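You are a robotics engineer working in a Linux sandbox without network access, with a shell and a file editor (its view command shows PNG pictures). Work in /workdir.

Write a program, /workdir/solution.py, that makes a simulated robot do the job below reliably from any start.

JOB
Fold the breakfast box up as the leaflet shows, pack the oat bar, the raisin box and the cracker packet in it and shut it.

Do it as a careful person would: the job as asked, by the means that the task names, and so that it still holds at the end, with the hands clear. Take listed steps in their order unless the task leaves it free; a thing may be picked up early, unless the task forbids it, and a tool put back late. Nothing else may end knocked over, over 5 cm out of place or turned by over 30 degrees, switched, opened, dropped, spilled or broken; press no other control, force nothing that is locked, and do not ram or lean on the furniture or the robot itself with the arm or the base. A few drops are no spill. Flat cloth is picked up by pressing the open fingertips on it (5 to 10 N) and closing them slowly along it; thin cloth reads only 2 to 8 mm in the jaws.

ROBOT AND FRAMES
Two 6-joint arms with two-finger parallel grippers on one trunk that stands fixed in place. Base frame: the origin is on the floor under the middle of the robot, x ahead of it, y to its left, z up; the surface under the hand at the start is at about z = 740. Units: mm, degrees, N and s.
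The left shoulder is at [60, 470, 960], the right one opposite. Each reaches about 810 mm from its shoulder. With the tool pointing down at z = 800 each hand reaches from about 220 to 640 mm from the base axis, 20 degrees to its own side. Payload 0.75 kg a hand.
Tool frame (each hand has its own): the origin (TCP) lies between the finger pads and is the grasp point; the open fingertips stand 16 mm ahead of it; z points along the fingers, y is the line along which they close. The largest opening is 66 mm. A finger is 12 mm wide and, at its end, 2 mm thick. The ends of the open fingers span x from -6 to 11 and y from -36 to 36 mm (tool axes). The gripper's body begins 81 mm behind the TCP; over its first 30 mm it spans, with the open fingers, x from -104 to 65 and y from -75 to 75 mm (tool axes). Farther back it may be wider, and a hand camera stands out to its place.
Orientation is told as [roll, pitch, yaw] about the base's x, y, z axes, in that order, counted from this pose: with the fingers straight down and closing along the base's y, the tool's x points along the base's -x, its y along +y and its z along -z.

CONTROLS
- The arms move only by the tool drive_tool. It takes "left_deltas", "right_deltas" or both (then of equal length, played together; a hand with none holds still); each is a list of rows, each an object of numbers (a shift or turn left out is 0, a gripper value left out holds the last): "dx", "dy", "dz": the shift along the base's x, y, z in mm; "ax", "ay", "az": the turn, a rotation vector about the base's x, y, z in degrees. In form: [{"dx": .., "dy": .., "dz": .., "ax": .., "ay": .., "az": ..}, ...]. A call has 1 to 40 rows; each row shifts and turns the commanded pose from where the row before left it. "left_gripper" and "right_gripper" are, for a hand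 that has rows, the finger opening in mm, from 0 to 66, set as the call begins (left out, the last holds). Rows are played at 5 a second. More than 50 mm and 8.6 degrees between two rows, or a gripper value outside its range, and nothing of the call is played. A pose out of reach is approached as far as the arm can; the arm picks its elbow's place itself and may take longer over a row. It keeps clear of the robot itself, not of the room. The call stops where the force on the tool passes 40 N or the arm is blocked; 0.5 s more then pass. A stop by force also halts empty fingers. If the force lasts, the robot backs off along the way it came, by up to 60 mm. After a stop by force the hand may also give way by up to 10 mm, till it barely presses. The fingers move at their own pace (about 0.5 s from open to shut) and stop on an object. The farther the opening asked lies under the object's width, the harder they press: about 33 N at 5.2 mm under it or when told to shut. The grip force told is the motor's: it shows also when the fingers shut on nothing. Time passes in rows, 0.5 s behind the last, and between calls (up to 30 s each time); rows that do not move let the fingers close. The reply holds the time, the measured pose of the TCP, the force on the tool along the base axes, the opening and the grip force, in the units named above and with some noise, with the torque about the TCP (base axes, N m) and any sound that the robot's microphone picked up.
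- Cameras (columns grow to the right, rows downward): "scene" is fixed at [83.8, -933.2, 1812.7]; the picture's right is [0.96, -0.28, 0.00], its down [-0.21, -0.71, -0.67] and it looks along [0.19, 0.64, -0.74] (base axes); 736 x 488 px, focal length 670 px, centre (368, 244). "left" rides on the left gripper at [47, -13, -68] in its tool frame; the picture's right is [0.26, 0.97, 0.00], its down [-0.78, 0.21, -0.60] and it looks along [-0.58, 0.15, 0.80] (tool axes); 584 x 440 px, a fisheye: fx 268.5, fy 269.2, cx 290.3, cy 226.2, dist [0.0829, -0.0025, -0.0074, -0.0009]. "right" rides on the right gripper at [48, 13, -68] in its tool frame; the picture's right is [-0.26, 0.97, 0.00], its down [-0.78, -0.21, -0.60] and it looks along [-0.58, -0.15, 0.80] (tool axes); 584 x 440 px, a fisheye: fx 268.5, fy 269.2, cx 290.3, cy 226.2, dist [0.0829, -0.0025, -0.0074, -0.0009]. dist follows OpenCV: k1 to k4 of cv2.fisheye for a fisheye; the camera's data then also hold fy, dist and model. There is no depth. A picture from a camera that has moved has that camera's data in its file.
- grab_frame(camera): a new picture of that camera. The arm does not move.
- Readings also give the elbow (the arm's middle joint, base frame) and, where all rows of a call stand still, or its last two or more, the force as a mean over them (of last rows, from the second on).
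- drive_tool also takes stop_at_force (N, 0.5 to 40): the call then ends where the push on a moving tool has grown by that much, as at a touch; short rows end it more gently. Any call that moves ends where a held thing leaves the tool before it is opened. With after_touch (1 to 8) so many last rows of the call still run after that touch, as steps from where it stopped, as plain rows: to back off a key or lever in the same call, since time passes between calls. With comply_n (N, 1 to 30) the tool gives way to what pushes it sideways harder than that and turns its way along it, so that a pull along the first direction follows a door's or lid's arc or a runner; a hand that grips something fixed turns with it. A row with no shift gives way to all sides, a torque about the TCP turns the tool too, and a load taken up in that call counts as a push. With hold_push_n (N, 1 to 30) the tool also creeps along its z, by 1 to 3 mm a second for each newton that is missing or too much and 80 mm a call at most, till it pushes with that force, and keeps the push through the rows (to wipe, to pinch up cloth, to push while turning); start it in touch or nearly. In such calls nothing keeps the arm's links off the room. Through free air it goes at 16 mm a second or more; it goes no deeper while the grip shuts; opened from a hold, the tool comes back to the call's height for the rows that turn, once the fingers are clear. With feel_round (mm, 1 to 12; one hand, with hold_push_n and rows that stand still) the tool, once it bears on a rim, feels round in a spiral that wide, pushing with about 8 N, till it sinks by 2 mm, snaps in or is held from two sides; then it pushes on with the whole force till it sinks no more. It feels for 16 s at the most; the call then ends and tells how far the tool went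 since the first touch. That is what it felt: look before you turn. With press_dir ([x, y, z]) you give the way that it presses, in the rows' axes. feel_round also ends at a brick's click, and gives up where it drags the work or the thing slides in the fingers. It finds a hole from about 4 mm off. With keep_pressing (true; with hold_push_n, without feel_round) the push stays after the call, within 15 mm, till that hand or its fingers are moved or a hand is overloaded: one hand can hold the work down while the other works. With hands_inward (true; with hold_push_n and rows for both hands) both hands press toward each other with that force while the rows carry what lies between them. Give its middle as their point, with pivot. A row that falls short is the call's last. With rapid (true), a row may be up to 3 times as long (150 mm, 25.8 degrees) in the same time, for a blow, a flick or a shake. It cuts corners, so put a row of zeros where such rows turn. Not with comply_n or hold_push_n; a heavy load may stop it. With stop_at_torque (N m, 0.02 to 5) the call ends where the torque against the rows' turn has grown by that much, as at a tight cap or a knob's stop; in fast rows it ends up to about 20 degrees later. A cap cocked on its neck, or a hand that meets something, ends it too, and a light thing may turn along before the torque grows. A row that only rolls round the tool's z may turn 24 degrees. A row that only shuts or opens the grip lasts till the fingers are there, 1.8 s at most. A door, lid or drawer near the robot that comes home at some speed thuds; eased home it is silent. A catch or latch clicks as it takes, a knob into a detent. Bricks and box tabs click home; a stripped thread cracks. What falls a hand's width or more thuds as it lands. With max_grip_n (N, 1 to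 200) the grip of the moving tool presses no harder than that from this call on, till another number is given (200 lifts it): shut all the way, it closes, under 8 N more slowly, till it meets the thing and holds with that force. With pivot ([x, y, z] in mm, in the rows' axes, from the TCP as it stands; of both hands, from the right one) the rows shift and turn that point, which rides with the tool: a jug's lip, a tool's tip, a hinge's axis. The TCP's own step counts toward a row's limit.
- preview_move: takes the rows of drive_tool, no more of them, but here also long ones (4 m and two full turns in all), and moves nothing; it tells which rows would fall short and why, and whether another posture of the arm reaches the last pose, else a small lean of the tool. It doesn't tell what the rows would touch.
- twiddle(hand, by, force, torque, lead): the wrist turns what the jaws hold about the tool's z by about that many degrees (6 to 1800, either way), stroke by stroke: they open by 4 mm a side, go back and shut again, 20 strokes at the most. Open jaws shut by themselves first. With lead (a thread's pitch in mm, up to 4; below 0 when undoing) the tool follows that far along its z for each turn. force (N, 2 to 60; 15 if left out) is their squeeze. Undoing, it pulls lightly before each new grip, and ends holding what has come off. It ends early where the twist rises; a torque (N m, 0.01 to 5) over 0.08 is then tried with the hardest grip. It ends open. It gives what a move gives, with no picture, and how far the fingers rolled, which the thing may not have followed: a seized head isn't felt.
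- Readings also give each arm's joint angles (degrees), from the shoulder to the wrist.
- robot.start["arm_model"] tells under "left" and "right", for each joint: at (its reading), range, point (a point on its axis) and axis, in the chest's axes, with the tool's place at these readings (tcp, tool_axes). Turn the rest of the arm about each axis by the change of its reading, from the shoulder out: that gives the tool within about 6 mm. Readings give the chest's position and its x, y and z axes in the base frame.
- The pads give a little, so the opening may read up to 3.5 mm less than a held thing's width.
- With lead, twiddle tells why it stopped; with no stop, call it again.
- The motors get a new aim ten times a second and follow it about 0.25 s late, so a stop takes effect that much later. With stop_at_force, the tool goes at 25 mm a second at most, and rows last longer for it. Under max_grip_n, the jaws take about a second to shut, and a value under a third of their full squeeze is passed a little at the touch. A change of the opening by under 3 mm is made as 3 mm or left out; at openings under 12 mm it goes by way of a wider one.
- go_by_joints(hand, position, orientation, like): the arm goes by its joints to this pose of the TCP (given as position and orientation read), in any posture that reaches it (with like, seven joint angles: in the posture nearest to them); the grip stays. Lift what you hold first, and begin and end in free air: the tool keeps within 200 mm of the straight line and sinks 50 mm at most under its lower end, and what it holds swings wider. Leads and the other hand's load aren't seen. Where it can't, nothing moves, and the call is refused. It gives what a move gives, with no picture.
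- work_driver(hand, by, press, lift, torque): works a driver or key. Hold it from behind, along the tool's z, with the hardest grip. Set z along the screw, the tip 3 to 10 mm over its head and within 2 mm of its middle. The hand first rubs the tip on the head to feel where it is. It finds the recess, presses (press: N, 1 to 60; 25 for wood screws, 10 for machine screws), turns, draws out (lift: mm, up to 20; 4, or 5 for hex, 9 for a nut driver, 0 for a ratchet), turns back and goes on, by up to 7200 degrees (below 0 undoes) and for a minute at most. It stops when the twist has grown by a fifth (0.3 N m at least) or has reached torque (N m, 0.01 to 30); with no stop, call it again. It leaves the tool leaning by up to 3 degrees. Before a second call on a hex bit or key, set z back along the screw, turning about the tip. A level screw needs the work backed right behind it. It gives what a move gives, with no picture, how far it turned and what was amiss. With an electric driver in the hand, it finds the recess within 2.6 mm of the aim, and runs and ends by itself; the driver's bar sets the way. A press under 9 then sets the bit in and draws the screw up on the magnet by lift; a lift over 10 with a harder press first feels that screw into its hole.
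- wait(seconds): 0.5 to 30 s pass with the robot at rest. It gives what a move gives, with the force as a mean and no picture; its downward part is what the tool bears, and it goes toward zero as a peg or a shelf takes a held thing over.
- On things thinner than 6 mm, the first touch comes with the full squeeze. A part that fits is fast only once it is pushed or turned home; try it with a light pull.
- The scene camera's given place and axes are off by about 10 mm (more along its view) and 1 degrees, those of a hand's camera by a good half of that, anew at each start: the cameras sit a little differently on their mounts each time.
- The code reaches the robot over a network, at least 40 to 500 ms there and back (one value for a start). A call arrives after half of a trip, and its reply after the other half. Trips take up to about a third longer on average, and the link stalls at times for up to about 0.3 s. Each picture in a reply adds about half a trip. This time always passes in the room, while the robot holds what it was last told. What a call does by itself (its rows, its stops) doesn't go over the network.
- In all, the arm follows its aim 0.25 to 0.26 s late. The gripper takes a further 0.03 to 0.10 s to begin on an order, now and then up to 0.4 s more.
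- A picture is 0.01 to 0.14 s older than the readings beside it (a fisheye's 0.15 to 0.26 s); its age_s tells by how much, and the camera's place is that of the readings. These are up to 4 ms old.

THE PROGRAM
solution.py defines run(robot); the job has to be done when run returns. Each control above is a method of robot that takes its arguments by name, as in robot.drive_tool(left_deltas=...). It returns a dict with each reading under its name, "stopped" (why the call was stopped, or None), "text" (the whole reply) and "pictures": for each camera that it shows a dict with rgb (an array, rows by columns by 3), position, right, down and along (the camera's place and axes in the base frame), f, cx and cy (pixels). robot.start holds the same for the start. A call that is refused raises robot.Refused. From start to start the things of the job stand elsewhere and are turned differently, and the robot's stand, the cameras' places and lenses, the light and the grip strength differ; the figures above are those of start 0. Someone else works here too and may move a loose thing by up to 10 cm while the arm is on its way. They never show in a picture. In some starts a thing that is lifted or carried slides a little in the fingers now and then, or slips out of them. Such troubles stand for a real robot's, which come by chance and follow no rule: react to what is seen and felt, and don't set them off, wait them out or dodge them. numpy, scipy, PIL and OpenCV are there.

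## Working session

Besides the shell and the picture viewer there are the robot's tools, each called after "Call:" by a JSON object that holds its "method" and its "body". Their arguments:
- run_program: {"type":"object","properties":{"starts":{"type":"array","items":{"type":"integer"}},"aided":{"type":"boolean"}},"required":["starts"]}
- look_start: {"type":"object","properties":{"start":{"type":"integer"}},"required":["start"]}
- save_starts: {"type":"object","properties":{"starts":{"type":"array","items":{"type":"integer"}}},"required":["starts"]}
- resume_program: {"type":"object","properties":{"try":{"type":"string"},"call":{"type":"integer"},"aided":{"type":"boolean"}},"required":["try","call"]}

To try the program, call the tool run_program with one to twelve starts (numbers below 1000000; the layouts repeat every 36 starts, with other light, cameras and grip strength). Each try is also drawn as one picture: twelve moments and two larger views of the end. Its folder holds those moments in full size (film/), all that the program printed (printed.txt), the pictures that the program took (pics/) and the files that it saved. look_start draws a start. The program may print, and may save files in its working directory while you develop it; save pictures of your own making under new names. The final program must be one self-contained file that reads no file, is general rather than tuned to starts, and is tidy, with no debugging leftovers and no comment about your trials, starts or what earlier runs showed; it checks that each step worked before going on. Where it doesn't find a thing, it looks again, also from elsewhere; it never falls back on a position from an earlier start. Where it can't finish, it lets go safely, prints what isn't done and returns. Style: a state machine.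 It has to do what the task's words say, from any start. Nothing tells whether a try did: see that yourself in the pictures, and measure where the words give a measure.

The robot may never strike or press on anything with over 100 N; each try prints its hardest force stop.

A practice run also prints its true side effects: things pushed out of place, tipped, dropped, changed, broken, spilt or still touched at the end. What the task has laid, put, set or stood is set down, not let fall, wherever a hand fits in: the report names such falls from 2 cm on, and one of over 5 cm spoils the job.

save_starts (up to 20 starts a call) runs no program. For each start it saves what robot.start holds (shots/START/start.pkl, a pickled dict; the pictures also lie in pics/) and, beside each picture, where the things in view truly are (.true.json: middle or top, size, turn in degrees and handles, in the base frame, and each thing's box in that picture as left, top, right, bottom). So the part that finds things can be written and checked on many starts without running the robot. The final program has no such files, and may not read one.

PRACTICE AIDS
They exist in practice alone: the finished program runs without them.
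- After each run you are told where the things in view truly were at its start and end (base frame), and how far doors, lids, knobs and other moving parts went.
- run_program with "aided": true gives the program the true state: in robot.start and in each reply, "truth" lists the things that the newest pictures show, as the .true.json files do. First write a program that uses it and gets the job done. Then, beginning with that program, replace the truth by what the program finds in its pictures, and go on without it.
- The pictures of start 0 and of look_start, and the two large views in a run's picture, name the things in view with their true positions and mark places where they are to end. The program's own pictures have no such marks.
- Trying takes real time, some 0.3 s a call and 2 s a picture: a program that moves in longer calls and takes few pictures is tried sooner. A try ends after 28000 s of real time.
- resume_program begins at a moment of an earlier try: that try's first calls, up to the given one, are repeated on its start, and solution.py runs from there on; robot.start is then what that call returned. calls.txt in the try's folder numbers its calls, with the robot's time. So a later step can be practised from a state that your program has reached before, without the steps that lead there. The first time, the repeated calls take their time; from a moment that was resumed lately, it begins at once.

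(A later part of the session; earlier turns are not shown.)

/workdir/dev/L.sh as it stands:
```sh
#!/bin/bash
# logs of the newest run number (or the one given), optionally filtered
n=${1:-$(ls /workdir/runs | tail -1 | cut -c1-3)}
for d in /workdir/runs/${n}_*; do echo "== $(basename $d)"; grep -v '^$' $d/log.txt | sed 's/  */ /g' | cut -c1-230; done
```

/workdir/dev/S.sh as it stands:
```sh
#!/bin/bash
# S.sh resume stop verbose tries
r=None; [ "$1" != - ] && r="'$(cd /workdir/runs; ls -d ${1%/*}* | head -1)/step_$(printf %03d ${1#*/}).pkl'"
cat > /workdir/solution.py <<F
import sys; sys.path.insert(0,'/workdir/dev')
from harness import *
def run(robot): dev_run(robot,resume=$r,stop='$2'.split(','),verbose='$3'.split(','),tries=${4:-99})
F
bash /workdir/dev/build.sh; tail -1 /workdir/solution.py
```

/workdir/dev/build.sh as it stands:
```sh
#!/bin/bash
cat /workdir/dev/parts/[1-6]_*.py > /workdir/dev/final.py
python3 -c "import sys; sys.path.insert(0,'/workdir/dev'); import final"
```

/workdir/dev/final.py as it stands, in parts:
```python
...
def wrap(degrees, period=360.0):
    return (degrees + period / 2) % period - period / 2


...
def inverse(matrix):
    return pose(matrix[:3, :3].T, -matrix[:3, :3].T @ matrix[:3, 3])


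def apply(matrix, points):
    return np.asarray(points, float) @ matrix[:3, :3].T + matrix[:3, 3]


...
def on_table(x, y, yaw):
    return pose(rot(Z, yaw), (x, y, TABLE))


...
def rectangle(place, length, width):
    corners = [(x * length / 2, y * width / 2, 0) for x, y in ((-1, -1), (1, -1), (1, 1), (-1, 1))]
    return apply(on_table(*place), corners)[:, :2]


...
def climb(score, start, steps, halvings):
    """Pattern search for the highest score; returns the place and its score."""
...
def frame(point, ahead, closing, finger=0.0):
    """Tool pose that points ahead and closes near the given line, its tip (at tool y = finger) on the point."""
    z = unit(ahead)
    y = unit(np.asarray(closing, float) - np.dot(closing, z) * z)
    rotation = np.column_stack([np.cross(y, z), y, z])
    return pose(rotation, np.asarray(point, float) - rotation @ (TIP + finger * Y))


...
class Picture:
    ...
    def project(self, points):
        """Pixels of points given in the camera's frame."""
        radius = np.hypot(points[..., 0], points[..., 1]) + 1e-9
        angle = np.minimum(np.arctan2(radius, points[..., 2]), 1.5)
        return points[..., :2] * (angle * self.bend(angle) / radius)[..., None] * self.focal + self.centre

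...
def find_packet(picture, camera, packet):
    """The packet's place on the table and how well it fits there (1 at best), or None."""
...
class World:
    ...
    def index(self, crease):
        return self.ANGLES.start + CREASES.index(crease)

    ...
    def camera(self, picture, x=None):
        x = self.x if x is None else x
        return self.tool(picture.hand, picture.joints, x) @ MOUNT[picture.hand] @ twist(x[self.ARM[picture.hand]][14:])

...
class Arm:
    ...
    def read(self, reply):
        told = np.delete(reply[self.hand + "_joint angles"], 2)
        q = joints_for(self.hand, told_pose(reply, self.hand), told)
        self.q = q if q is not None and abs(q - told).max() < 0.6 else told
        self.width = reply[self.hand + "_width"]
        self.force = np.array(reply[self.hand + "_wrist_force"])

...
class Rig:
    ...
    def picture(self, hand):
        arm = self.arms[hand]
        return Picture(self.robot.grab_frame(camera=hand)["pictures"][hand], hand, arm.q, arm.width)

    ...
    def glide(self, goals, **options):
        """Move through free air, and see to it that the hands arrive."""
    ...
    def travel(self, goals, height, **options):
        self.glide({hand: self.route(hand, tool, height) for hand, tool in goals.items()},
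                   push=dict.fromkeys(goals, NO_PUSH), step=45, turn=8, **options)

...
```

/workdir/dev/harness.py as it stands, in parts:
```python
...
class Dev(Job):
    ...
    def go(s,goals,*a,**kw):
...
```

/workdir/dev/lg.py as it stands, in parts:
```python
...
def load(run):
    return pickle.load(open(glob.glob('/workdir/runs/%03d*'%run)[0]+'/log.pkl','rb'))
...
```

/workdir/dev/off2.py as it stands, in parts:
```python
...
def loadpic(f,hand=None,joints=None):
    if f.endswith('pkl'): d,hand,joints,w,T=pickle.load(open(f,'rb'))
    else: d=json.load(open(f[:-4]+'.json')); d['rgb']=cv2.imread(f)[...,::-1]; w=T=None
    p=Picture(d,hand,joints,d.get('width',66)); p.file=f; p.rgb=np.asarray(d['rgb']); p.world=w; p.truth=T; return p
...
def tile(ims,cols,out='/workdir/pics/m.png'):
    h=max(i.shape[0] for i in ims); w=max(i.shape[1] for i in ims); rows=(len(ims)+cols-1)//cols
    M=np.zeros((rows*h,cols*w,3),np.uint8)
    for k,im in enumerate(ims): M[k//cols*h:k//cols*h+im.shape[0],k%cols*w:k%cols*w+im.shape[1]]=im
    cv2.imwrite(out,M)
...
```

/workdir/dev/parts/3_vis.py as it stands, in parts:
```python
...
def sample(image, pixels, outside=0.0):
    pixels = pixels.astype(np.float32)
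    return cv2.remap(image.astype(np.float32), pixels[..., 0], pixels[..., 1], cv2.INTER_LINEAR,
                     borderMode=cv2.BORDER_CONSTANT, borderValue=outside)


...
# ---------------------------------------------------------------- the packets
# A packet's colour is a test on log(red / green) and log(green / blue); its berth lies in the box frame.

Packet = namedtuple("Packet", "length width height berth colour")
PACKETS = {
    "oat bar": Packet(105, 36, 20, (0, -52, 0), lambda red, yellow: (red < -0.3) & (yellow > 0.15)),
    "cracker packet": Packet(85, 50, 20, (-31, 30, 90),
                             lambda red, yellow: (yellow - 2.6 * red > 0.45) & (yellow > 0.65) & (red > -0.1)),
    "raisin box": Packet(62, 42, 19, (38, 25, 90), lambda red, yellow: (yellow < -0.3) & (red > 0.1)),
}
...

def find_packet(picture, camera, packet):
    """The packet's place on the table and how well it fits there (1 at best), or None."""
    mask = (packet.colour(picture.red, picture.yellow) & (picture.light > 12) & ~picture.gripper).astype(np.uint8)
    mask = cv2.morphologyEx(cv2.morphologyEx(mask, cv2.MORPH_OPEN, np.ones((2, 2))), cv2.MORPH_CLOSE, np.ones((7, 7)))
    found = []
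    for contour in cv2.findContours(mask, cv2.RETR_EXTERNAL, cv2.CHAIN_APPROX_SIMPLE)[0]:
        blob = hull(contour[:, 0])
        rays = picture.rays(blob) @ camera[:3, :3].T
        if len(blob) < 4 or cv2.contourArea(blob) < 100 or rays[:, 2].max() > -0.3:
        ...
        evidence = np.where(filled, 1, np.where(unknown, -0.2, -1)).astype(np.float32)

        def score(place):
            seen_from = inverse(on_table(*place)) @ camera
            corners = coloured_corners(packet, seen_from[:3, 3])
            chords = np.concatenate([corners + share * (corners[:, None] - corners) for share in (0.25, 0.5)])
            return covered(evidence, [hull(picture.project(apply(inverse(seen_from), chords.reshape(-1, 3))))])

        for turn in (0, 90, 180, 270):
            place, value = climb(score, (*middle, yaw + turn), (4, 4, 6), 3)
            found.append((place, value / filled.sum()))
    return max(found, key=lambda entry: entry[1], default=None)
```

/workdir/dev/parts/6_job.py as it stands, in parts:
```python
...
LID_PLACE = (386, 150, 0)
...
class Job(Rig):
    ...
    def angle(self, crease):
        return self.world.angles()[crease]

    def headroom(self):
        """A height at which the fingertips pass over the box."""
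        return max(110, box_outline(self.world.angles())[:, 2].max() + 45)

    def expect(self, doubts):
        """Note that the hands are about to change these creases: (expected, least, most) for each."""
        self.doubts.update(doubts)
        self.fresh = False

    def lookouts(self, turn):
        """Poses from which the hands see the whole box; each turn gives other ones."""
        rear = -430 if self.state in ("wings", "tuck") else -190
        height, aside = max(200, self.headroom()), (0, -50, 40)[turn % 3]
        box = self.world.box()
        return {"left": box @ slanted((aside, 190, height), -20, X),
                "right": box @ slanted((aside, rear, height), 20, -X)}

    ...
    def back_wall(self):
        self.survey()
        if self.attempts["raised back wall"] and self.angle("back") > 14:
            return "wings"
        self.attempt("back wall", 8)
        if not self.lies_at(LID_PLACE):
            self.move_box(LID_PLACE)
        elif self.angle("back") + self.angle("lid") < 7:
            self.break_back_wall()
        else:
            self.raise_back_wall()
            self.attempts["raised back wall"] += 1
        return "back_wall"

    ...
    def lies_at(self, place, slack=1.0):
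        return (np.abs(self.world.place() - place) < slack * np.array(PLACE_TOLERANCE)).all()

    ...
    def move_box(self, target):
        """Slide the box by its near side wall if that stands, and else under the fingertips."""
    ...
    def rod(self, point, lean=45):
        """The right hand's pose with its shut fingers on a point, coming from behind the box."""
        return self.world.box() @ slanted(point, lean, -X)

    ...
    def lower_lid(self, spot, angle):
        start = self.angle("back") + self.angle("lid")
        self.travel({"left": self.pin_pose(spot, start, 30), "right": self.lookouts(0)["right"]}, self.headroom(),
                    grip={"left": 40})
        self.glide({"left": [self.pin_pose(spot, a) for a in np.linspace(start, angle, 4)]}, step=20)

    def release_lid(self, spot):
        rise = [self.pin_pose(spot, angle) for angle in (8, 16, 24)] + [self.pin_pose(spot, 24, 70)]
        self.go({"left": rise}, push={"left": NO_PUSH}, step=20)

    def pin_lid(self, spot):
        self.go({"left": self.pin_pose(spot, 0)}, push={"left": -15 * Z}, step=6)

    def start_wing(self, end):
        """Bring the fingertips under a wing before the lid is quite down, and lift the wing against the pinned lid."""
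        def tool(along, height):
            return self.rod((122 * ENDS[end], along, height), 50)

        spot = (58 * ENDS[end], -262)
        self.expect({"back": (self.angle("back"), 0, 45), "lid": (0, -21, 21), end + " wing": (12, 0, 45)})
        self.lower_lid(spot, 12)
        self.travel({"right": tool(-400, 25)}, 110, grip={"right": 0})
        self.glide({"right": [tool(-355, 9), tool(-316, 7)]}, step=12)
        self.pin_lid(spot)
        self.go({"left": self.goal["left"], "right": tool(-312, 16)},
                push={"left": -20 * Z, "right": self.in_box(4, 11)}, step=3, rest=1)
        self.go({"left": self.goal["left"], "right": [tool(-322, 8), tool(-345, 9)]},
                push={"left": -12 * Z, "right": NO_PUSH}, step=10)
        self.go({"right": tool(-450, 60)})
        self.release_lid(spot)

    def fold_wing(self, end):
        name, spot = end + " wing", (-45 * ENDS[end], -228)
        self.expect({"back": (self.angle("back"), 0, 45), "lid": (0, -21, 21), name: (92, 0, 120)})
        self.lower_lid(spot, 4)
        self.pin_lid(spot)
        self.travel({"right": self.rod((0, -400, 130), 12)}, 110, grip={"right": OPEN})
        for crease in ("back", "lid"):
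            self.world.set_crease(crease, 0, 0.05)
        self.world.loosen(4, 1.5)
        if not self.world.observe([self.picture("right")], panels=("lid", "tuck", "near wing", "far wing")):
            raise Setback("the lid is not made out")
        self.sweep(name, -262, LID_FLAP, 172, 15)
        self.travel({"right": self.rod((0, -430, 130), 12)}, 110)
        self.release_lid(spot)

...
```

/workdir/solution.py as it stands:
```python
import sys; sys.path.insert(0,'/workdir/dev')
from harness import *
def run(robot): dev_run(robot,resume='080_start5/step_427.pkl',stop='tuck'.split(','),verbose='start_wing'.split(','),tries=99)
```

View /workdir/pics/m.png

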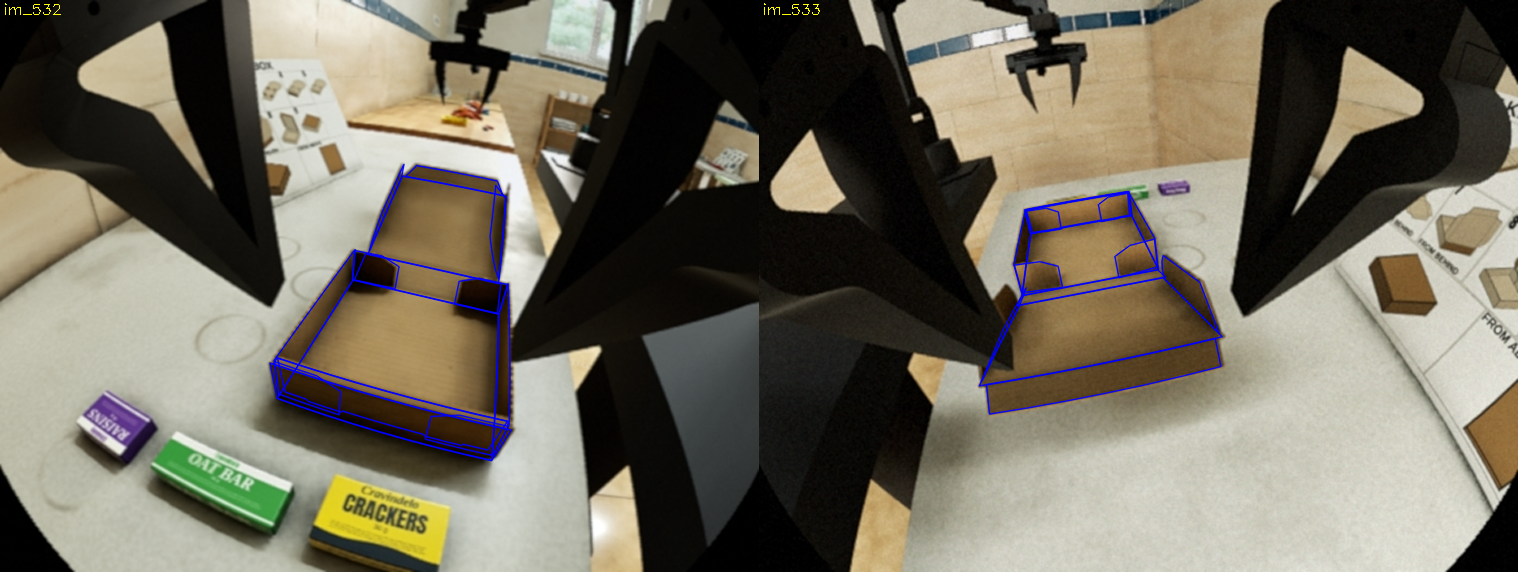

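```bash
cd /workdir; python3 - <<'E'
p='dev/parts/6_job.py'; s=open(p).read()
old=s[s.index("    def start_wing(self"):s.index("    def fold_wing(self, end):")]
new='''    def start_wing(self, end):
        """Bring the fingertips under a wing before the lid is quite down; they bend the wing up as the lid sinks."""
        def tool(along, height):
            return self.rod((120 * ENDS[end], along, height), 50)

        spot = (52 * ENDS[end], -262)
        self.expect({"back": (self.angle("back"), 0, 45), "lid": (0, -21, 21), end + " wing": (12, 0, 45)})
        self.lower_lid(spot, 12)
        self.travel({"right": tool(-400, 25)}, 110, grip={"right": 0})
        self.glide({"right": [tool(-355, 9), tool(-314, 7)]}, step=12)
        self.pin_lid(spot)
        self.go({"right": tool(-314, 10)}, push={"right": 4 * Z})
        self.go({"right": [tool(-345, 9), tool(-450, 60)]}, push={"right": NO_PUSH}, step=20)
        self.release_lid(spot)

'''
s=s.replace(old,new)
s=s.replace('''rear = -430 if self.state in ("wings", "tuck") else -190''','''rear = {"wings": -340, "tuck": -430}.get(self.state, -190)''')
s=s.replace('''"right": self.lookouts(0)["right"]}, self.headroom(),''','''"right": self.rod((0, -430, 180), 20)}, self.headroom(),''')
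s=s.replace('''                if not self.lies_at(LID_PLACE):
                    self.move_box(LID_PLACE)
                elif self.angle(end + " wing")''','''                if not self.lies_at(LID_PLACE, slack=1.2):
                    self.move_box(LID_PLACE)
                elif self.angle(end + " wing")''')
open(p,'w').write(s)
E
bash dev/S.sh 085/533 none move_packet,shut_lid 3
```

```text
def run(robot): dev_run(robot,resume='085_start5/step_533.pkl',stop='none'.split(','),verbose='move_packet,shut_lid'.split(','),tries=3)
```

Call:
{"method": "resume_program", "body": {"try": "runs/085_start5", "call": 533, "aided": true}}

```text
start 5: the program ran to its end; ended at 1219 s after 101 calls; force stops 1, the hardest at 57 N; side effects: none; picture: runs/086_start5/film.png
truly, at the start (base frame, mm): breakfast box middle [337.0, -155.0, 741.0], turned -165.0 degrees; oat bar middle [391.0, 140.0, 750.0], turned -165.0 degrees; breakfast box inside top [337.0, -157.0, 743.0], turned -165.0 degrees; raisin box middle [546.0, 119.0, 749.0], turned -85.0 degrees; cracker packet middle [448.0, 251.0, 750.0], turned -105.0 degrees; breakfast box inner wall middle [291.0, 19.0, 741.0], turned to 0.0 degrees (shut 90.0, open 0.0); breakfast box right side middle [220.0, -186.0, 741.0], turned to 0.0 degrees (shut 90.0, open 0.0); breakfast box wall top middle [297.0, -7.0, 741.0], turned to 0.0 degrees (shut 90.0, open 0.0); breakfast box front wall middle [304.0, -34.0, 741.0], turned to -0.0 degrees (shut 90.0, open 0.0); breakfast box back wall middle [369.0, -277.0, 741.0], turned to -0.0 degrees (shut 90.0, open 0.0); breakfast box left side middle [453.0, -124.0, 741.0], turned to 0.0 degrees (shut 90.0, open 0.0); breakfast box left front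 ear middle [420.0, -1.0, 741.0], turned to -0.0 degrees (shut 90.0, open 0.0); breakfast box right front ear middle [187.0, -63.0, 741.0], turned to -0.0 degrees (shut 90.0, open 0.0); breakfast box right back ear middle [252.0, -307.0, 741.0], turned to 0.0 degrees (shut 90.0, open 0.0); breakfast box left back ear middle [485.0, -245.0, 741.0], turned to 0.0 degrees (shut 90.0, open 0.0); breakfast box lid middle [400.0, -393.0, 741.0], turned to 0.0 degrees (shut 90.0, open 0.0)
truly, at the end (base frame, mm): breakfast box inside top [377.0, 174.0, 743.0], turned -179.0 degrees; breakfast box wall top middle [376.0, 274.0, 790.0], turned to 80.5 degrees (shut 90.0, open 0.0); breakfast box front wall middle [376.0, 278.0, 766.0], turned to 89.5 degrees (shut 90.0, open 0.0); breakfast box inner wall middle [376.0, 271.0, 767.0], turned to 98.6 degrees (shut 90.0, open 0.0); breakfast box back wall middle [378.0, 73.0, 766.0], turned to 87.5 degrees (shut 90.0, open 0.0); breakfast box lid middle [378.0, 169.0, 786.0], turned to 94.4 degrees (shut 90.0, open 0.0); breakfast box left side middle [474.0, 177.0, 766.0], turned to 89.9 degrees (shut 90.0, open 0.0); breakfast box right lid wing middle [287.0, 171.0, 767.0], turned to 94.4 degrees (shut 90.0, open 0.0); breakfast box right side middle [281.0, 175.0, 766.0], turned to 90.5 degrees (shut 90.0, open 0.0)
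truly, parts that move: breakfast box inner wall turns from 90 (shut) to 0 (open) degrees: 0 at the start, 0 to 98.9 on the way, 98.6 at the end; breakfast box right side turns from 90 (shut) to 0 (open) degrees: 0 at the start, 0 to 90.7 on the way, 90.5 at the end; breakfast box wall top turns from 90 (shut) to 0 (open) degrees: 0 at the start, 0 to 80.5 on the way, 80.5 at the end; breakfast box front wall turns from 90 (shut) to 0 (open) degrees: -0 at the start, -0 to 89.5 on the way, 89.5 at the end; breakfast box back wall turns from 90 (shut) to 0 (open) degrees: -0 at the start, -0 to 90.5 on the way, 87.5 at the end; breakfast box left side turns from 90 (shut) to 0 (open) degrees: 0 at the start, 0 to 90.1 on the way, 89.9 at the end; breakfast box left front ear turns from 90 (shut) to 0 (open) degrees: -0 at the start, -0 to 89.6 on the way, 89.6 at the end; breakfast box right front ear turns from 90 (shut) to 0 (open) degrees: -0 at the start, -0 to 89.6 on the way, 89.6 at the end
Setback at packing: stopped in row 4 (left hand): the force on the tool passed its limit at 57 N (the readings are from after the stop); the commanded pose is now the measured one
Setback at shutting the lid: the box has been moved
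The box is folded, packed and shut.
```

```bash
cd /workdir; bash dev/L.sh
```

```text
== 086_start5
TUCK 533
 > fold_tuck
TUCK 544
 survey 547 t1060 [380 169 -0.4] err [0.5 2.2 -0.4] 300/329 back 20/(20.6) lid -0/-1.3 tuck 60/57.2 nw 127/94.4 fbe 84/88.8
PACK 547
 packets 549 oat [480 355 181]e[1.9 1.1 0.7]
 > move_packet oat bar
 move_packet:6 551 l [99 185 66] e [0.1 -1.6 1.8] F [1, -1, 3] w54 379.0 167.0
 packets 552 oat [479 361 0.0]e[0.5 6.6 0.1] rai [594 356 361]e[4.2 -0.4 1.6]
 move_packet:14 553 l [98 193 31] e [-0.0 0.6 1.1] F [1, 0, 3] w54 379.0 167.0
 move_packet:15 554 l [97 192 4.1] e [-0.8 0.4 0.1] F [-3, 0, 2] w54 379.0 167.0
 jaws 555 w35.5 g8 [96 193 2.8]
 move_packet:20 556 l [0.4 -53 21] e [0.4 -1.3 0.3] F [2, -1, 3] w36 379.0 167.0
 move_packet:23 557 l [-0.2 -53 7.2] e [-0.2 -1.0 0.2] F [-1, 2, 4] w36 379.0 167.0
 jaws 558 w45.6 g0 [-0.5 -53 7.2]
 move_packet:25 559 l [-1.3 -52 75] e [-1.3 0.3 -2.0] F [1, -1, -5] w46 379.0 167.0
 packets 561 oat [381 117 181]e[1.4 0.7 0.5] cra [364 353 353]e[4.6 10.0 -7.1]
PACK 561
 packets 563 cra [360 336 178]e[1.0 -7.3 -1.8]
 > move_packet cracker packet
 move_packet:6 565 l [-20 164 66] e [0.3 -2.8 1.9] F [1, 0, 3] w66 379.0 167.0
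 packets 566 cra [359 334 179]e[-0.0 -9.2 -0.8]
 move_packet:14 567 l [-22 164 29] e [-0.6 -0.2 -0.9] F [3, -1, 4] w66 379.0 167.0
 STOP 568 stopped in row 4 (left hand): the force on the tool passed its limit at 57 N (the readings are from after the stop); the commanded pose is now the mea
PRINT Setback at packing: stopped in row 4 (left hand): the force on the tool passed its limit at 57 N (the readings are from after the stop); the commanded pose is now the measured one
 > let_go
PACK 572
 survey 575 t1106 [379 169 -0.1] err [-0.1 1.9 -0.1] 220/251 nw 128/94.4 fbe 84/88.8
 packets 577 cra [360 337 180]e[1.3 -6.3 -0.0]
 > move_packet cracker packet
 move_packet:6 579 l [-20 167 66] e [-1.0 -0.4 2.2] F [2, 0, 3] w66 379.0 167.0
 packets 580 cra [359 344 0.0]e[0.1 0.5 0.0]
 move_packet:14 581 l [-21 175 30] e [-0.7 0.8 0.2] F [1, -1, 4] w66 379.0 167.0
 move_packet:15 582 l [-20 174 4.0] e [0.2 -0.1 -0.0] F [1, -1, 2] w66 379.0 167.0
 jaws 583 w49.2 g8 [-21 175 2.4]
 move_packet:20 584 l [-30 30 20] e [1.4 0.4 -0.5] F [1, -2, 3] w49 379.0 167.0
 move_packet:23 585 l [-30 31 6.2] e [1.0 1.0 -0.8] F [1, -1, 4] w49 379.0 167.0
 jaws 586 w60.0 g0 [-30 31 6.1]
 move_packet:25 587 l [-32 31 77] e [-0.9 1.1 0.0] F [0, 0, -5] w60 379.0 167.0
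 packets 589 oat [383 114 183]e[3.1 -1.9 2.8] cra [338 200 90]e[-9.9 1.8 -0.1]
PACK 589
 packets 591 rai [590 347 180]e[0.2 -9.3 0.8]
 > move_packet raisin box
 move_packet:6 593 l [212 177 65] e [1.4 -1.1 1.5] F [0, 0, 4] w60 379.0 167.0
 packets 594 rai [592 355 359]e[1.6 -1.4 0.1]
 move_packet:14 595 l [213 186 32] e [0.7 -0.6 2.1] F [1, -1, 4] w60 379.0 167.0
 move_packet:15 596 l [212 186 5.9] e [-0.7 -0.5 1.9] F [0, 0, 3] w60 379.0 167.0
 jaws 597 w41.4 g8 [210 187 2.8]
 move_packet:20 598 l [37 25 21] e [-0.6 -0.2 0.4] F [2, 0, 4] w41 379.0 167.0
 move_packet:23 599 l [36 26 6.0] e [-1.5 0.9 -1.0] F [-2, 2, 3] w41 379.0 167.0
 jaws 600 w52.4 g0 [36 26 6.0]
 move_packet:25 601 l [38 24 76] e [-0.2 -0.8 -0.5] F [1, 1, -5] w52 379.0 167.0
 packets 603 oat [383 113 180]e[2.9 -3.2 -0.5] cra [339 200 90]e[-8.8 2.1 -0.0] rai [416 193 270]e[1.2 1.4 -0.0]
PACK 603
SHUT 603
 > shut_lid
 shut_lid:5 604 l [-0.8 131 53] e [-0.8 1.1 -1.9] F [1, 1, 4] w0 back=20.6 lid=-1.3 tuck=57.2 379.0 167.0
PRINT Setback at shutting the lid: the box has been moved
 > let_go
SHUT 609
 survey 612 t1172 [379 169 -0.2] err [0.1 1.9 -0.2] 230/273 back 22/20.6 lid -2/-1.3 tuck 80/57.2 nw 128/94.4 fbe 84/88.8
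 > shut_lid
 shut_lid:5 613 l [0.7 131 54] e [0.7 1.4 -1.0] F [0, 0, 4] w0 back=20.6 lid=-1.3 tuck=57.2 379.0 167.0
 shut_lid:7 614 l [0.1 109 29] e [0.1 1.7 -1.5] F [-5, 1, 4] w0 back=20.6 lid=-1.3 tuck=57.2 379.0 167.0
 shut_lid:9 615 r [-1.0 -395 58] e [-1.0 -0.6 -1.1] F [-2, -1, 4] w0 back=20.6 lid=-1.3 tuck=57.2 379.0 167.0
 shut_lid:10 616 r [-0.6 -321 56] e [-0.6 0.3 0.1] F [-6, -4, 4] w0 back=20.6 lid=-1.3 tuck=57.2 379.0 167.0
 shut_lid:11 617 r [-0.8 -146 223] e [-0.9 -1.7 -1.0] F [-6, -7, 0] w0 back=74.6 lid=7.1 tuck=57.2 379.0 167.0
 shut_lid:12 618 r [1.7 -130 146] e [1.7 -3.8 -1.8] F [-4, -5, 2] w0 back=76.3 lid=7.0 tuck=57.2 379.0 168.0
 shut_lid:18 619 r [2.0 -67 141] e [1.9 -2.1 -1.4] F [-6, -10, 2] w0 back=90.5 lid=19.1 tuck=57.2 379.0 174.0
 shut_lid:18 620 r [3.6 -33 120] e [3.5 -3.3 1.0] F [-7, -10, 3] w0 back=90.5 lid=42.7 tuck=57.2 379.0 174.0
 shut_lid:18 621 r [2.5 -9.8 81] e [2.5 -2.7 -1.8] F [-7, -11, 5] w0 back=90.5 lid=73.1 tuck=57.2 379.0 174.0
 shut_lid:20 622 l [0.2 148 135] e [0.1 -1.8 0.4] F [0, -1, -6] w0 back=90.5 lid=73.9 tuck=57.2 379.0 174.0
 shut_lid:21 623 l [-0.6 87 107] e [-0.6 -0.9 -0.8] F [1, 0, 4] w50 back=90.5 lid=74.0 tuck=57.2 379.0 174.0
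 shut_lid:22 624 l [-0.2 87 92] e [-0.3 -0.6 -0.5] F [1, -1, 4] w50 back=90.5 lid=74.1 tuck=57.2 379.0 174.0
 shut_lid:23 625 r [0.6 -126 32] e [0.6 -1.0 0.1] F [-6, -6, 3] w0 back=88.9 lid=76.0 tuck=57.1 378.0 174.0
 shut_lid:25 626 r [-1.3 -104 35] e [-1.3 2.0 2.7] F [-6, -8, 4] w0 back=89.0 lid=76.0 tuck=57.1 378.0 174.0
 shut_lid:26 627 l [1.8 65 81] e [1.8 1.2 0.4] F [-7, 6, 3] w50 back=86.1 lid=80.0 tuck=99.6 379.0 172.0
 shut_lid:27 628 l [0.3 69 66] e [0.3 0.5 -0.7] F [1, 2, 4] w50 back=86.6 lid=83.9 tuck=95.1 379.0 171.0
 shut_lid:28 629 l [-1.6 91 69] e [-1.5 -2.0 -0.9] F [-5, 3, 2] w50 back=86.9 lid=86.8 tuck=90.2 378.0 176.0
 shut_lid:29 630 l [-4.4 94 46] e [-4.2 1.2 -4.4] F [-1, 0, 14] w50 back=87.5 lid=94.5 tuck=85.2 378.0 176.0
 shut_lid:30 631 l [0.2 92 110] e [0.2 -1.3 0.0] F [2, -1, -5] w50 r [-0.1 -141 48] e [-0.0 -1.4 -1.9] F [8, 8, -7] w0 back=87.5 lid=94.4 tuck=85.3 377.0 176.0
SHUT 631
 survey 634 t1218 [378 178 0.6] err [0.9 1.7 -0.4] 257/289 back 85/87.5 lid 96/94.4 tuck 53/85.3 nw 128/94.4 fbe 85/89.4
PRINT The box is folded, packed and shut.
END 634 t 1218.4
```

View /workdir/runs/086_start5/film.png

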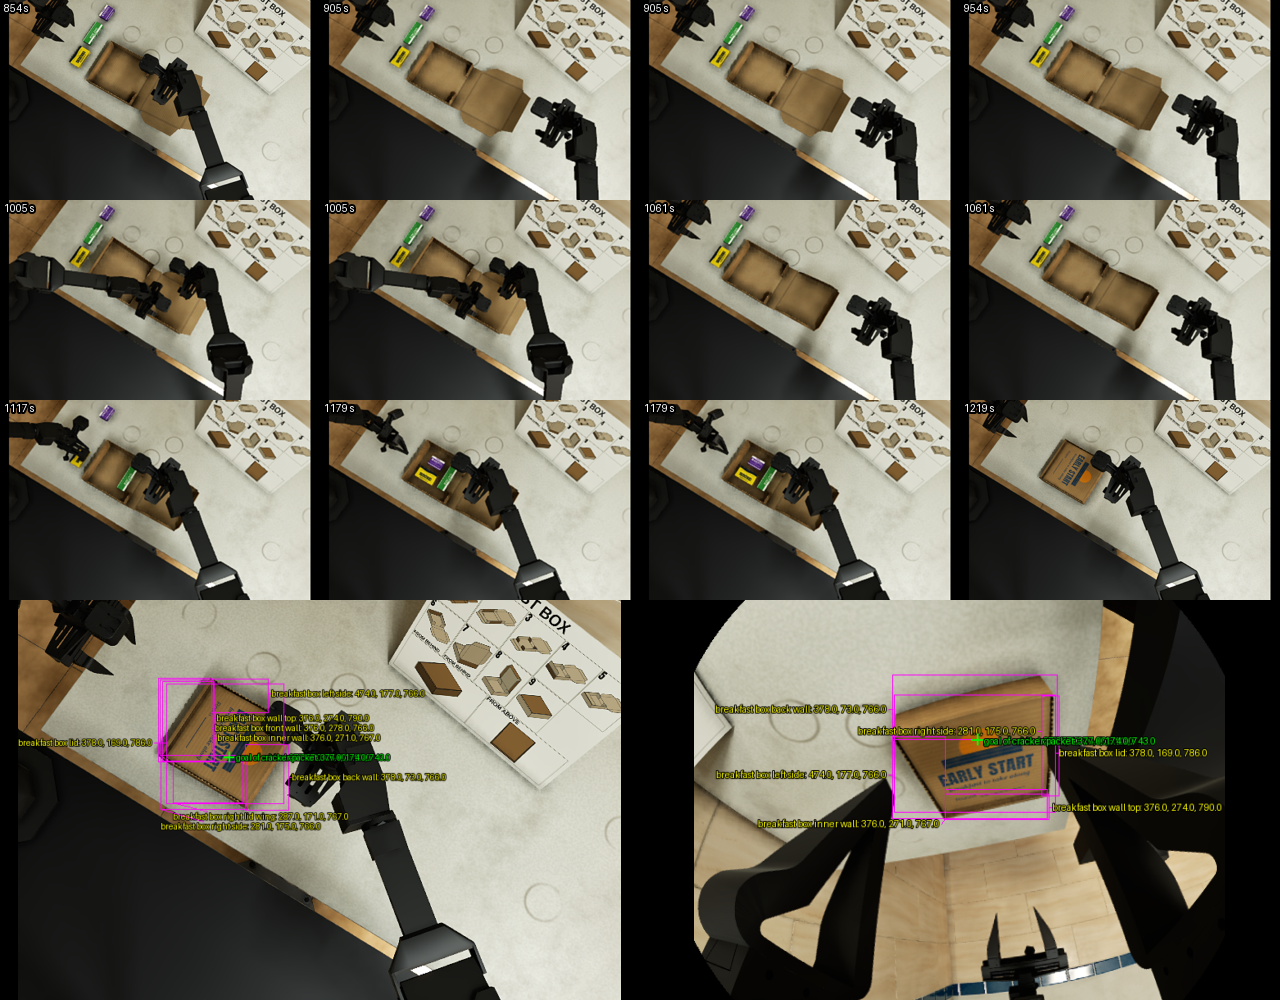

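```bash
cd /workdir/dev; cat show.py; cat off2.py; ls ../runs/*/pk_*.pkl | wc -l; ls ../runs/086_start5/pk_*
```

```text
import sys; from off2 import *
d=sorted(glob.glob('/workdir/runs/%s*'%sys.argv[1]))[0]; fs=sorted(glob.glob(d+'/im_*.pkl'))
sel=[f for f in fs if int(f[-7:-4]) in map(int,sys.argv[3].split(','))] if ',' in sys.argv[3] else fs[-int(sys.argv[3]):]
ims=[]
for f in sel:
    p=loadpic(f); w=p.world; o=d+'/obs_%03d.pkl'
    for k in (0,1):
        if os.path.exists(o%(int(f[-7:-4])+k)): w=pickle.load(open(o%(int(f[-7:-4])+k),'rb'))[-1]; break
    ims.append(draw(w,p,float(sys.argv[4]) if len(sys.argv)>4 else 1))
tile(ims,int(sys.argv[2]))
from harness import *
import glob
def loadpic(f,hand=None,joints=None):
    if f.endswith('pkl'): d,hand,joints,w,T=pickle.load(open(f,'rb'))
    else: d=json.load(open(f[:-4]+'.json')); d['rgb']=cv2.imread(f)[...,::-1]; w=T=None
    p=Picture(d,hand,joints,d.get('width',66)); p.file=f; p.rgb=np.asarray(d['rgb']); p.world=w; p.truth=T; return p
def evid(p): return cv2.resize(cv2.cvtColor((p.card*127+128).astype(np.uint8),cv2.COLOR_GRAY2BGR),None,fx=2,fy=2)[::-1,::-1]
def tile(ims,cols,out='/workdir/pics/m.png'):
    h=max(i.shape[0] for i in ims); w=max(i.shape[1] for i in ims); rows=(len(ims)+cols-1)//cols
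    M=np.zeros((rows*h,cols*w,3),np.uint8)
    for k,im in enumerate(ims): M[k//cols*h:k//cols*h+im.shape[0],k%cols*w:k%cols*w+im.shape[1]]=im
    cv2.imwrite(out,M)
def draw(w,p,scale=1):
    im=cv2.resize(p.rgb[...,::-1].copy(),None,fx=scale,fy=scale,interpolation=cv2.INTER_CUBIC if scale>1 else cv2.INTER_AREA)
    px=p.project(apply(inverse(w.camera(p))@w.box(),box_outline(w.angles())))
    for o in np.split(px,OUTLINE_STARTS): cv2.polylines(im,[np.round(((o+.5)*scale-.5)*16).astype(np.int32)],True,(255,0,0),1,cv2.LINE_AA,4)
    im=im[::-1,::-1].copy(); cv2.putText(im,os.path.basename(p.file)[:-4],(3,14),0,0.5,(0,255,255),1); return im
np.set_printoptions(precision=1,suppress=True,linewidth=200)
61
../runs/086_start5/pk_549.pkl
../runs/086_start5/pk_552.pkl
../runs/086_start5/pk_561.pkl
../runs/086_start5/pk_563.pkl
../runs/086_start5/pk_566.pkl
../runs/086_start5/pk_577.pkl
../runs/086_start5/pk_580.pkl
../runs/086_start5/pk_589.pkl
../runs/086_start5/pk_591.pkl
../runs/086_start5/pk_594.pkl
../runs/086_start5/pk_603.pkl
```

```bash
cd /workdir/dev; cat > t24.py <<'E'
from off2 import *
def crop(p,w,name,place,tp,S=150):
    P=PACKETS[name]; cam=w.camera(p); sc=3
    im=cv2.resize(p.rgb[...,::-1].copy(),None,fx=sc,fy=sc,interpolation=cv2.INTER_CUBIC)
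    for pl,col in((place,(255,0,0)),(tp,(0,0,255))):
        pts=np.column_stack([rectangle(pl,P.length,P.width),np.full(4,TABLE+P.height+(pl[3] if 0 else 0))])
        px=p.project(apply(inverse(cam),pts)); cv2.polylines(im,[np.round(((px+.5)*sc-.5)*16).astype(np.int32)],True,col,1,cv2.LINE_AA,4)
    c=(px.mean(0)*sc); r=max(90,int(np.abs(px-px.mean(0)).max()*sc*1.4))
    out=cv2.getRectSubPix(im,(2*r,2*r),tuple(map(float,c)))[::-1,::-1]
    return cv2.resize(out,(2*S,2*S),interpolation=cv2.INTER_AREA)
rows=[];ims=[]
for f in sorted(glob.glob('/workdir/runs/*/pk_*.pkl')):
    w,file,hand,joints,T=pickle.load(open(f,'rb'))
    try: p=loadpic(file,hand,joints)
    except Exception as e: continue
    for n,P in PACKETS.items():
        if n not in T: continue
        fit=find_packet(p,w.camera(p),P)
        if not fit or fit[1]<0.75: continue
        tp=np.r_[T[n]['centre'][:2],T[n]['yaw']]; e=np.r_[fit[0][:2]-tp[:2],wrap(fit[0][2]-tp[2])]
        loc=apply(inverse(on_table(*tp)),np.r_[fit[0][:2],TABLE])[:2]
        print(f[14:17],f[-7:-4],n[:3],loc,'%.0f'%e[2],'%.2f'%fit[1],'d%.0f'%np.linalg.norm(w.camera(p)[:3,3]-np.r_[tp[:2],TABLE]),'*' if np.abs(loc).max()>4.5 else '') if np.abs(loc).max()>4.5 or '-a' in sys.argv else 0
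        rows.append(np.r_[loc,e[2]])
        if np.abs(loc).max()>4.5 and f[14:17]>='080':
            im=crop(p,w,n,fit[0],tp); cv2.putText(im,f[14:17]+'/'+f[-7:-4],(3,14),0,0.5,(0,255,255),1); ims.append(im)
rows=np.array(rows); print(len(rows),'flipped',(abs(rows[:,2])>90).sum(),'rms',np.sqrt((rows[:,:2]**2).mean(0)))
if ims: tile(ims[:15],5)
E
python3 t24.py
```

```text
070 028 cra [-230.2 -187.7] -93 0.81 d422 *
070 028 rai [-380.5 -140.8] 87 0.80 d494 *
070 062 oat [ 236.3 -182.6] 34 0.96 d222 *
070 062 rai [  53.7 -129.7] -101 0.93 d251 *
071 014 oat [ 0.7 -9.9] -180 0.95 d441 *
071 014 cra [-5.9  2.8] 177 0.91 d416 *
071 016 oat [ 0.1 -8.9] -179 0.96 d441 *
071 016 cra [-5.4  2.5] -179 0.91 d416 *
071 018 cra [-2.8  7.6] 8 0.92 d383 *
071 020 oat [  0.8 -11.2] -179 0.94 d426 *
071 020 cra [-6.4  1.1] -179 0.93 d349 *
071 022 oat [ 0.1 -8. ] -180 0.92 d356 *
071 024 cra [-6.1  9.3] 1 0.98 d229 *
071 036 cra [-6.2  2.2] -180 0.97 d256 *
071 039 oat [  8.6 -14.4] 179 0.91 d397 *
071 039 cra [-4.9 -2. ] 180 0.91 d168 *
071 048 oat [  0.6 -10.5] -180 0.82 d252 *
071 048 cra [ 0.7 -7.4] 180 0.92 d232 *
071 048 rai [ -2.6 -12.8] -178 0.88 d238 *
071 014 cra [-1.3  7.4] -6 0.93 d394 *
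071 016 cra [-1.4  8.7] -7 0.92 d393 *
071 018 cra [-2.4  8. ] 7 0.84 d350 *
071 020 oat [ 2.2 -8.5] 180 0.95 d309 *
071 020 cra [-0.2  5.5] -6 0.95 d335 *
071 036 cra [ 0.1 -6.7] 179 0.96 d283 *
071 036 rai [1.4 4.6] -4 0.93 d297 *
071 039 cra [ 2.9 -8.5] -179 0.90 d274 *
071 054 cra [-0.3 -5.5] 179 0.93 d383 *
071 056 oat [ 1.2 -6.3] 180 0.89 d222 *
071 068 oat [ 0.5 -4.6] -180 0.89 d222 *
080 384 oat [ -5.9 -10.5] -172 0.88 d425 *
080 384 cra [-3.8 -6.3] 180 0.93 d384 *
080 386 oat [-5.4 -6.9] -178 0.93 d425 *
080 386 cra [-4.2 -5.9] 180 0.93 d384 *
080 388 oat [-3.4 -9.2] -179 0.95 d331 *
080 388 cra [-4.7  8.2] -0 0.95 d332 *
080 388 rai [ 6.3 -1.1] 179 0.82 d367 *
086 549 rai [ 5.4 -0.3] 2 0.84 d293 *
086 552 oat [-0.5 -6.6] -180 0.90 d156 *
086 561 cra [ -4.6 -10. ] 173 0.93 d324 *
086 561 rai [7.1 4.3] 8 0.79 d412 *
086 563 cra [-1.   7.3] -2 0.93 d255 *
086 563 rai [ 5.6 -3.5] 175 0.82 d364 *
086 566 cra [0.  9.2] -1 0.92 d157 *
086 577 cra [-1.3  6.3] -0 0.92 d256 *
086 580 rai [8.  2.2] 4 0.77 d316 *
086 589 cra [1.8 9.9] -0 0.84 d257 *
086 591 rai [ 0.4 -9.3] -179 0.96 d253 *
086 603 cra [2.1 8.8] -0 0.87 d258 *
77 flipped 39 rms [57.8 37.4]
```

View /workdir/pics/m.png

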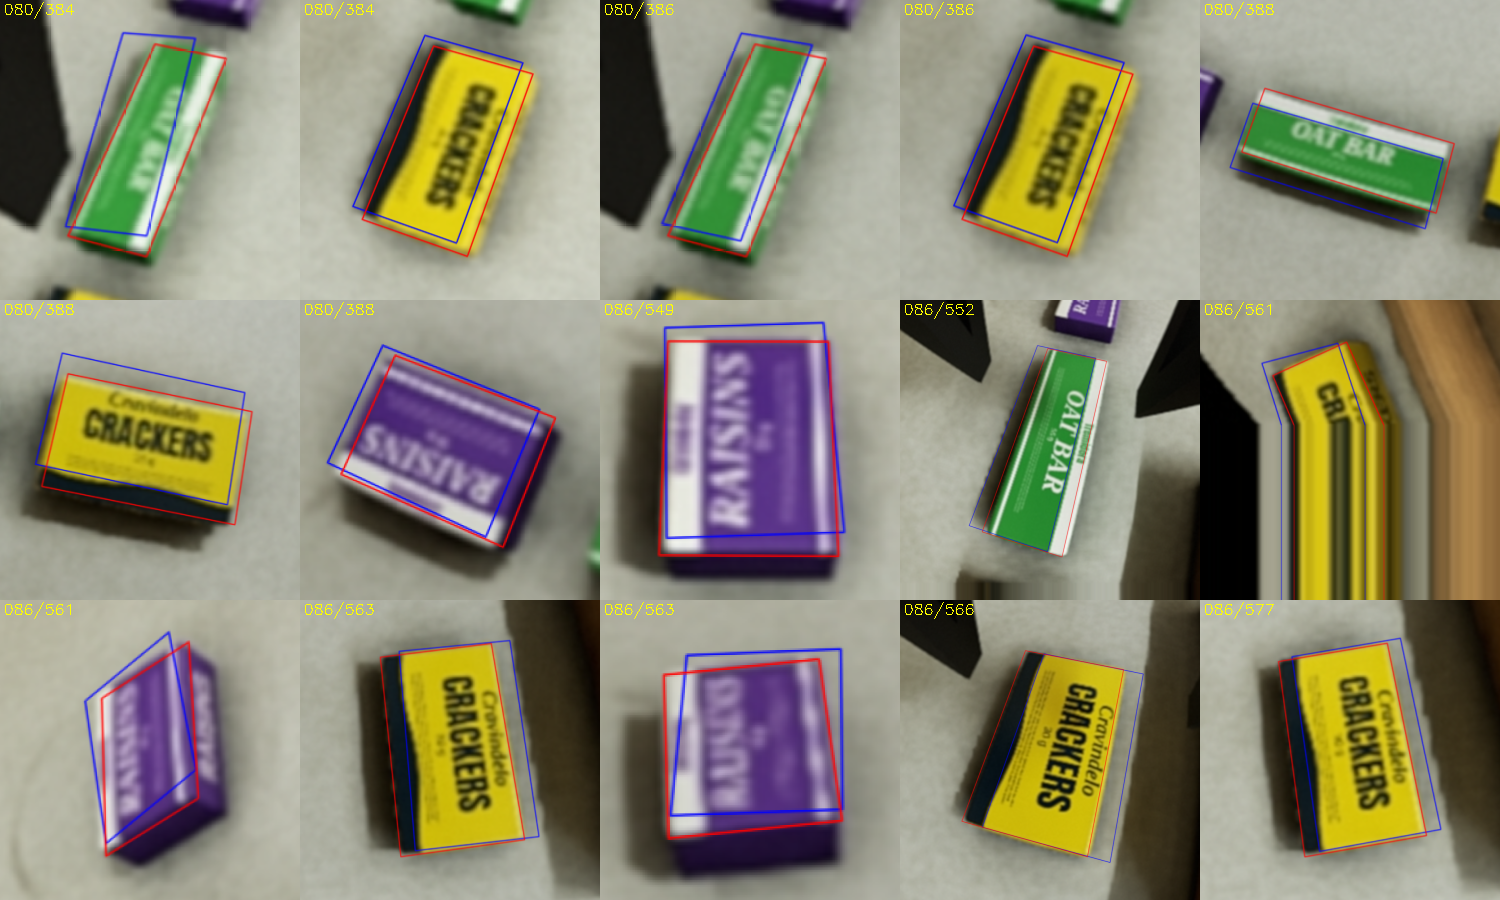

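```bash
cd /workdir/dev; python3 - <<'E'
p='parts/3_vis.py'; s=open(p).read()
s=s.replace('''# A packet's colour is a test on log(red / green) and log(green / blue); its berth lies in the box frame.
''','''# A packet's colour is a test on log(red / green) and log(green / blue); its berth lies in the box frame.
# Along one long side its print has a plain band, which is white (1) or dark (-1).
''')
s=s.replace('"length width height berth colour"','"length width height berth band colour"')
s=s.replace('(0, -52, 0), lambda','(0, -52, 0), 1, lambda').replace('(-31, 30, 90),\n','(-31, 30, 90), -1,\n').replace('(38, 25, 90), lambda','(38, 25, 90), 1, lambda')
s=s.replace('''def find_packet(picture''','''def band_shown(picture, camera, packet, place):
    """How much the picture looks like the packet's plain band where that would lie."""
    shares = np.mgrid[-0.42:0.42:12j, 0.37:0.44:3j].reshape(2, -1).T
    points = np.column_stack([shares * (packet.length, packet.width), np.full(len(shares), packet.height)])
    pixels = picture.project(apply(inverse(camera) @ on_table(*place), points))
    return packet.band * np.median(sample(picture.light, pixels[None], 100.0))


def find_packet(picture''')
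s=s.replace('''        for turn in (0, 90, 180, 270):
            place, value = climb(score, (*middle, yaw + turn), (4, 4, 6), 3)
            found.append((place, value / filled.sum()))
''','''        for turn in (0, 90):
            fits = [climb(score, (*middle, yaw + turn + flip), (4, 4, 6), 3) for flip in (0, 180)]
            place, value = max(fits, key=lambda fit: band_shown(picture, camera, packet, fit[0]))
            found.append((place, value / filled.sum()))
''')
open(p,'w').write(s)
E
bash build.sh; sed -i "s/f\[14:17\]>='080'/f[14:17]>='071'/; s/for f in sorted(glob.glob('\/workdir\/runs\/\*\/pk_\*.pkl')):/for f in sorted(glob.glob('\/workdir\/runs\/*\/pk_*.pkl')):\n    if f[14:17]<'071': continue/" t24.py; python3 t24.py
```

```text
071 014 oat [ 0.7 -9.9] -180 0.95 d441 *
071 014 cra [-5.9  2.8] 177 0.91 d416 *
071 016 oat [ 0.8 -5.4] 3 0.88 d441 *
071 016 cra [-5.4  2.5] -179 0.91 d416 *
071 018 cra [-3.6  6.4] -173 0.83 d383 *
071 020 oat [ 0.4 -9.2] -0 0.89 d426 *
071 020 cra [-6.4  1.1] -179 0.93 d349 *
071 022 oat [ 1.2 -6. ] 3 0.90 d356 *
071 024 cra [-4.7 -2.6] -179 0.93 d229 *
071 036 cra [-6.2  2.2] -180 0.97 d256 *
071 039 oat [  8.6 -14.4] 179 0.91 d397 *
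071 039 cra [-4.9 -2. ] 180 0.91 d168 *
071 048 cra [ 0.7 -7.4] 180 0.92 d232 *
071 048 rai [ -2.6 -12.8] -178 0.88 d238 *
071 036 cra [ 0.1 -6.7] 179 0.96 d283 *
071 036 rai [1.4 4.6] -4 0.93 d297 *
071 039 cra [ 2.9 -8.5] -179 0.90 d274 *
071 054 cra [-0.3 -5.5] 179 0.93 d383 *
071 068 oat [ 0.5 -4.6] -180 0.89 d222 *
080 384 oat [-5.4 -8.5] 7 0.79 d425 *
080 384 cra [-3.8 -6.3] 180 0.93 d384 *
080 386 oat [-4.9 -4.4] 2 0.91 d425 *
080 386 cra [-4.2 -5.9] 180 0.93 d384 *
080 388 rai [6.2 1.9] 1 0.81 d367 *
086 549 rai [ 5.4 -0.3] 2 0.84 d293 *
086 552 oat [-0.5 -6.6] -180 0.90 d156 *
086 561 cra [-3.6 -8. ] -6 0.87 d324 *
086 561 rai [7.1 4.3] 8 0.79 d412 *
086 563 rai [7.1 0.1] -1 0.82 d364 *
086 577 cra [-1.3 -4.7] -179 0.91 d256 *
086 580 rai [8.  2.2] 4 0.77 d316 *
086 603 cra [2.1 8.8] -0 0.87 d258 *
71 flipped 32 rms [3.5 4.6]
```

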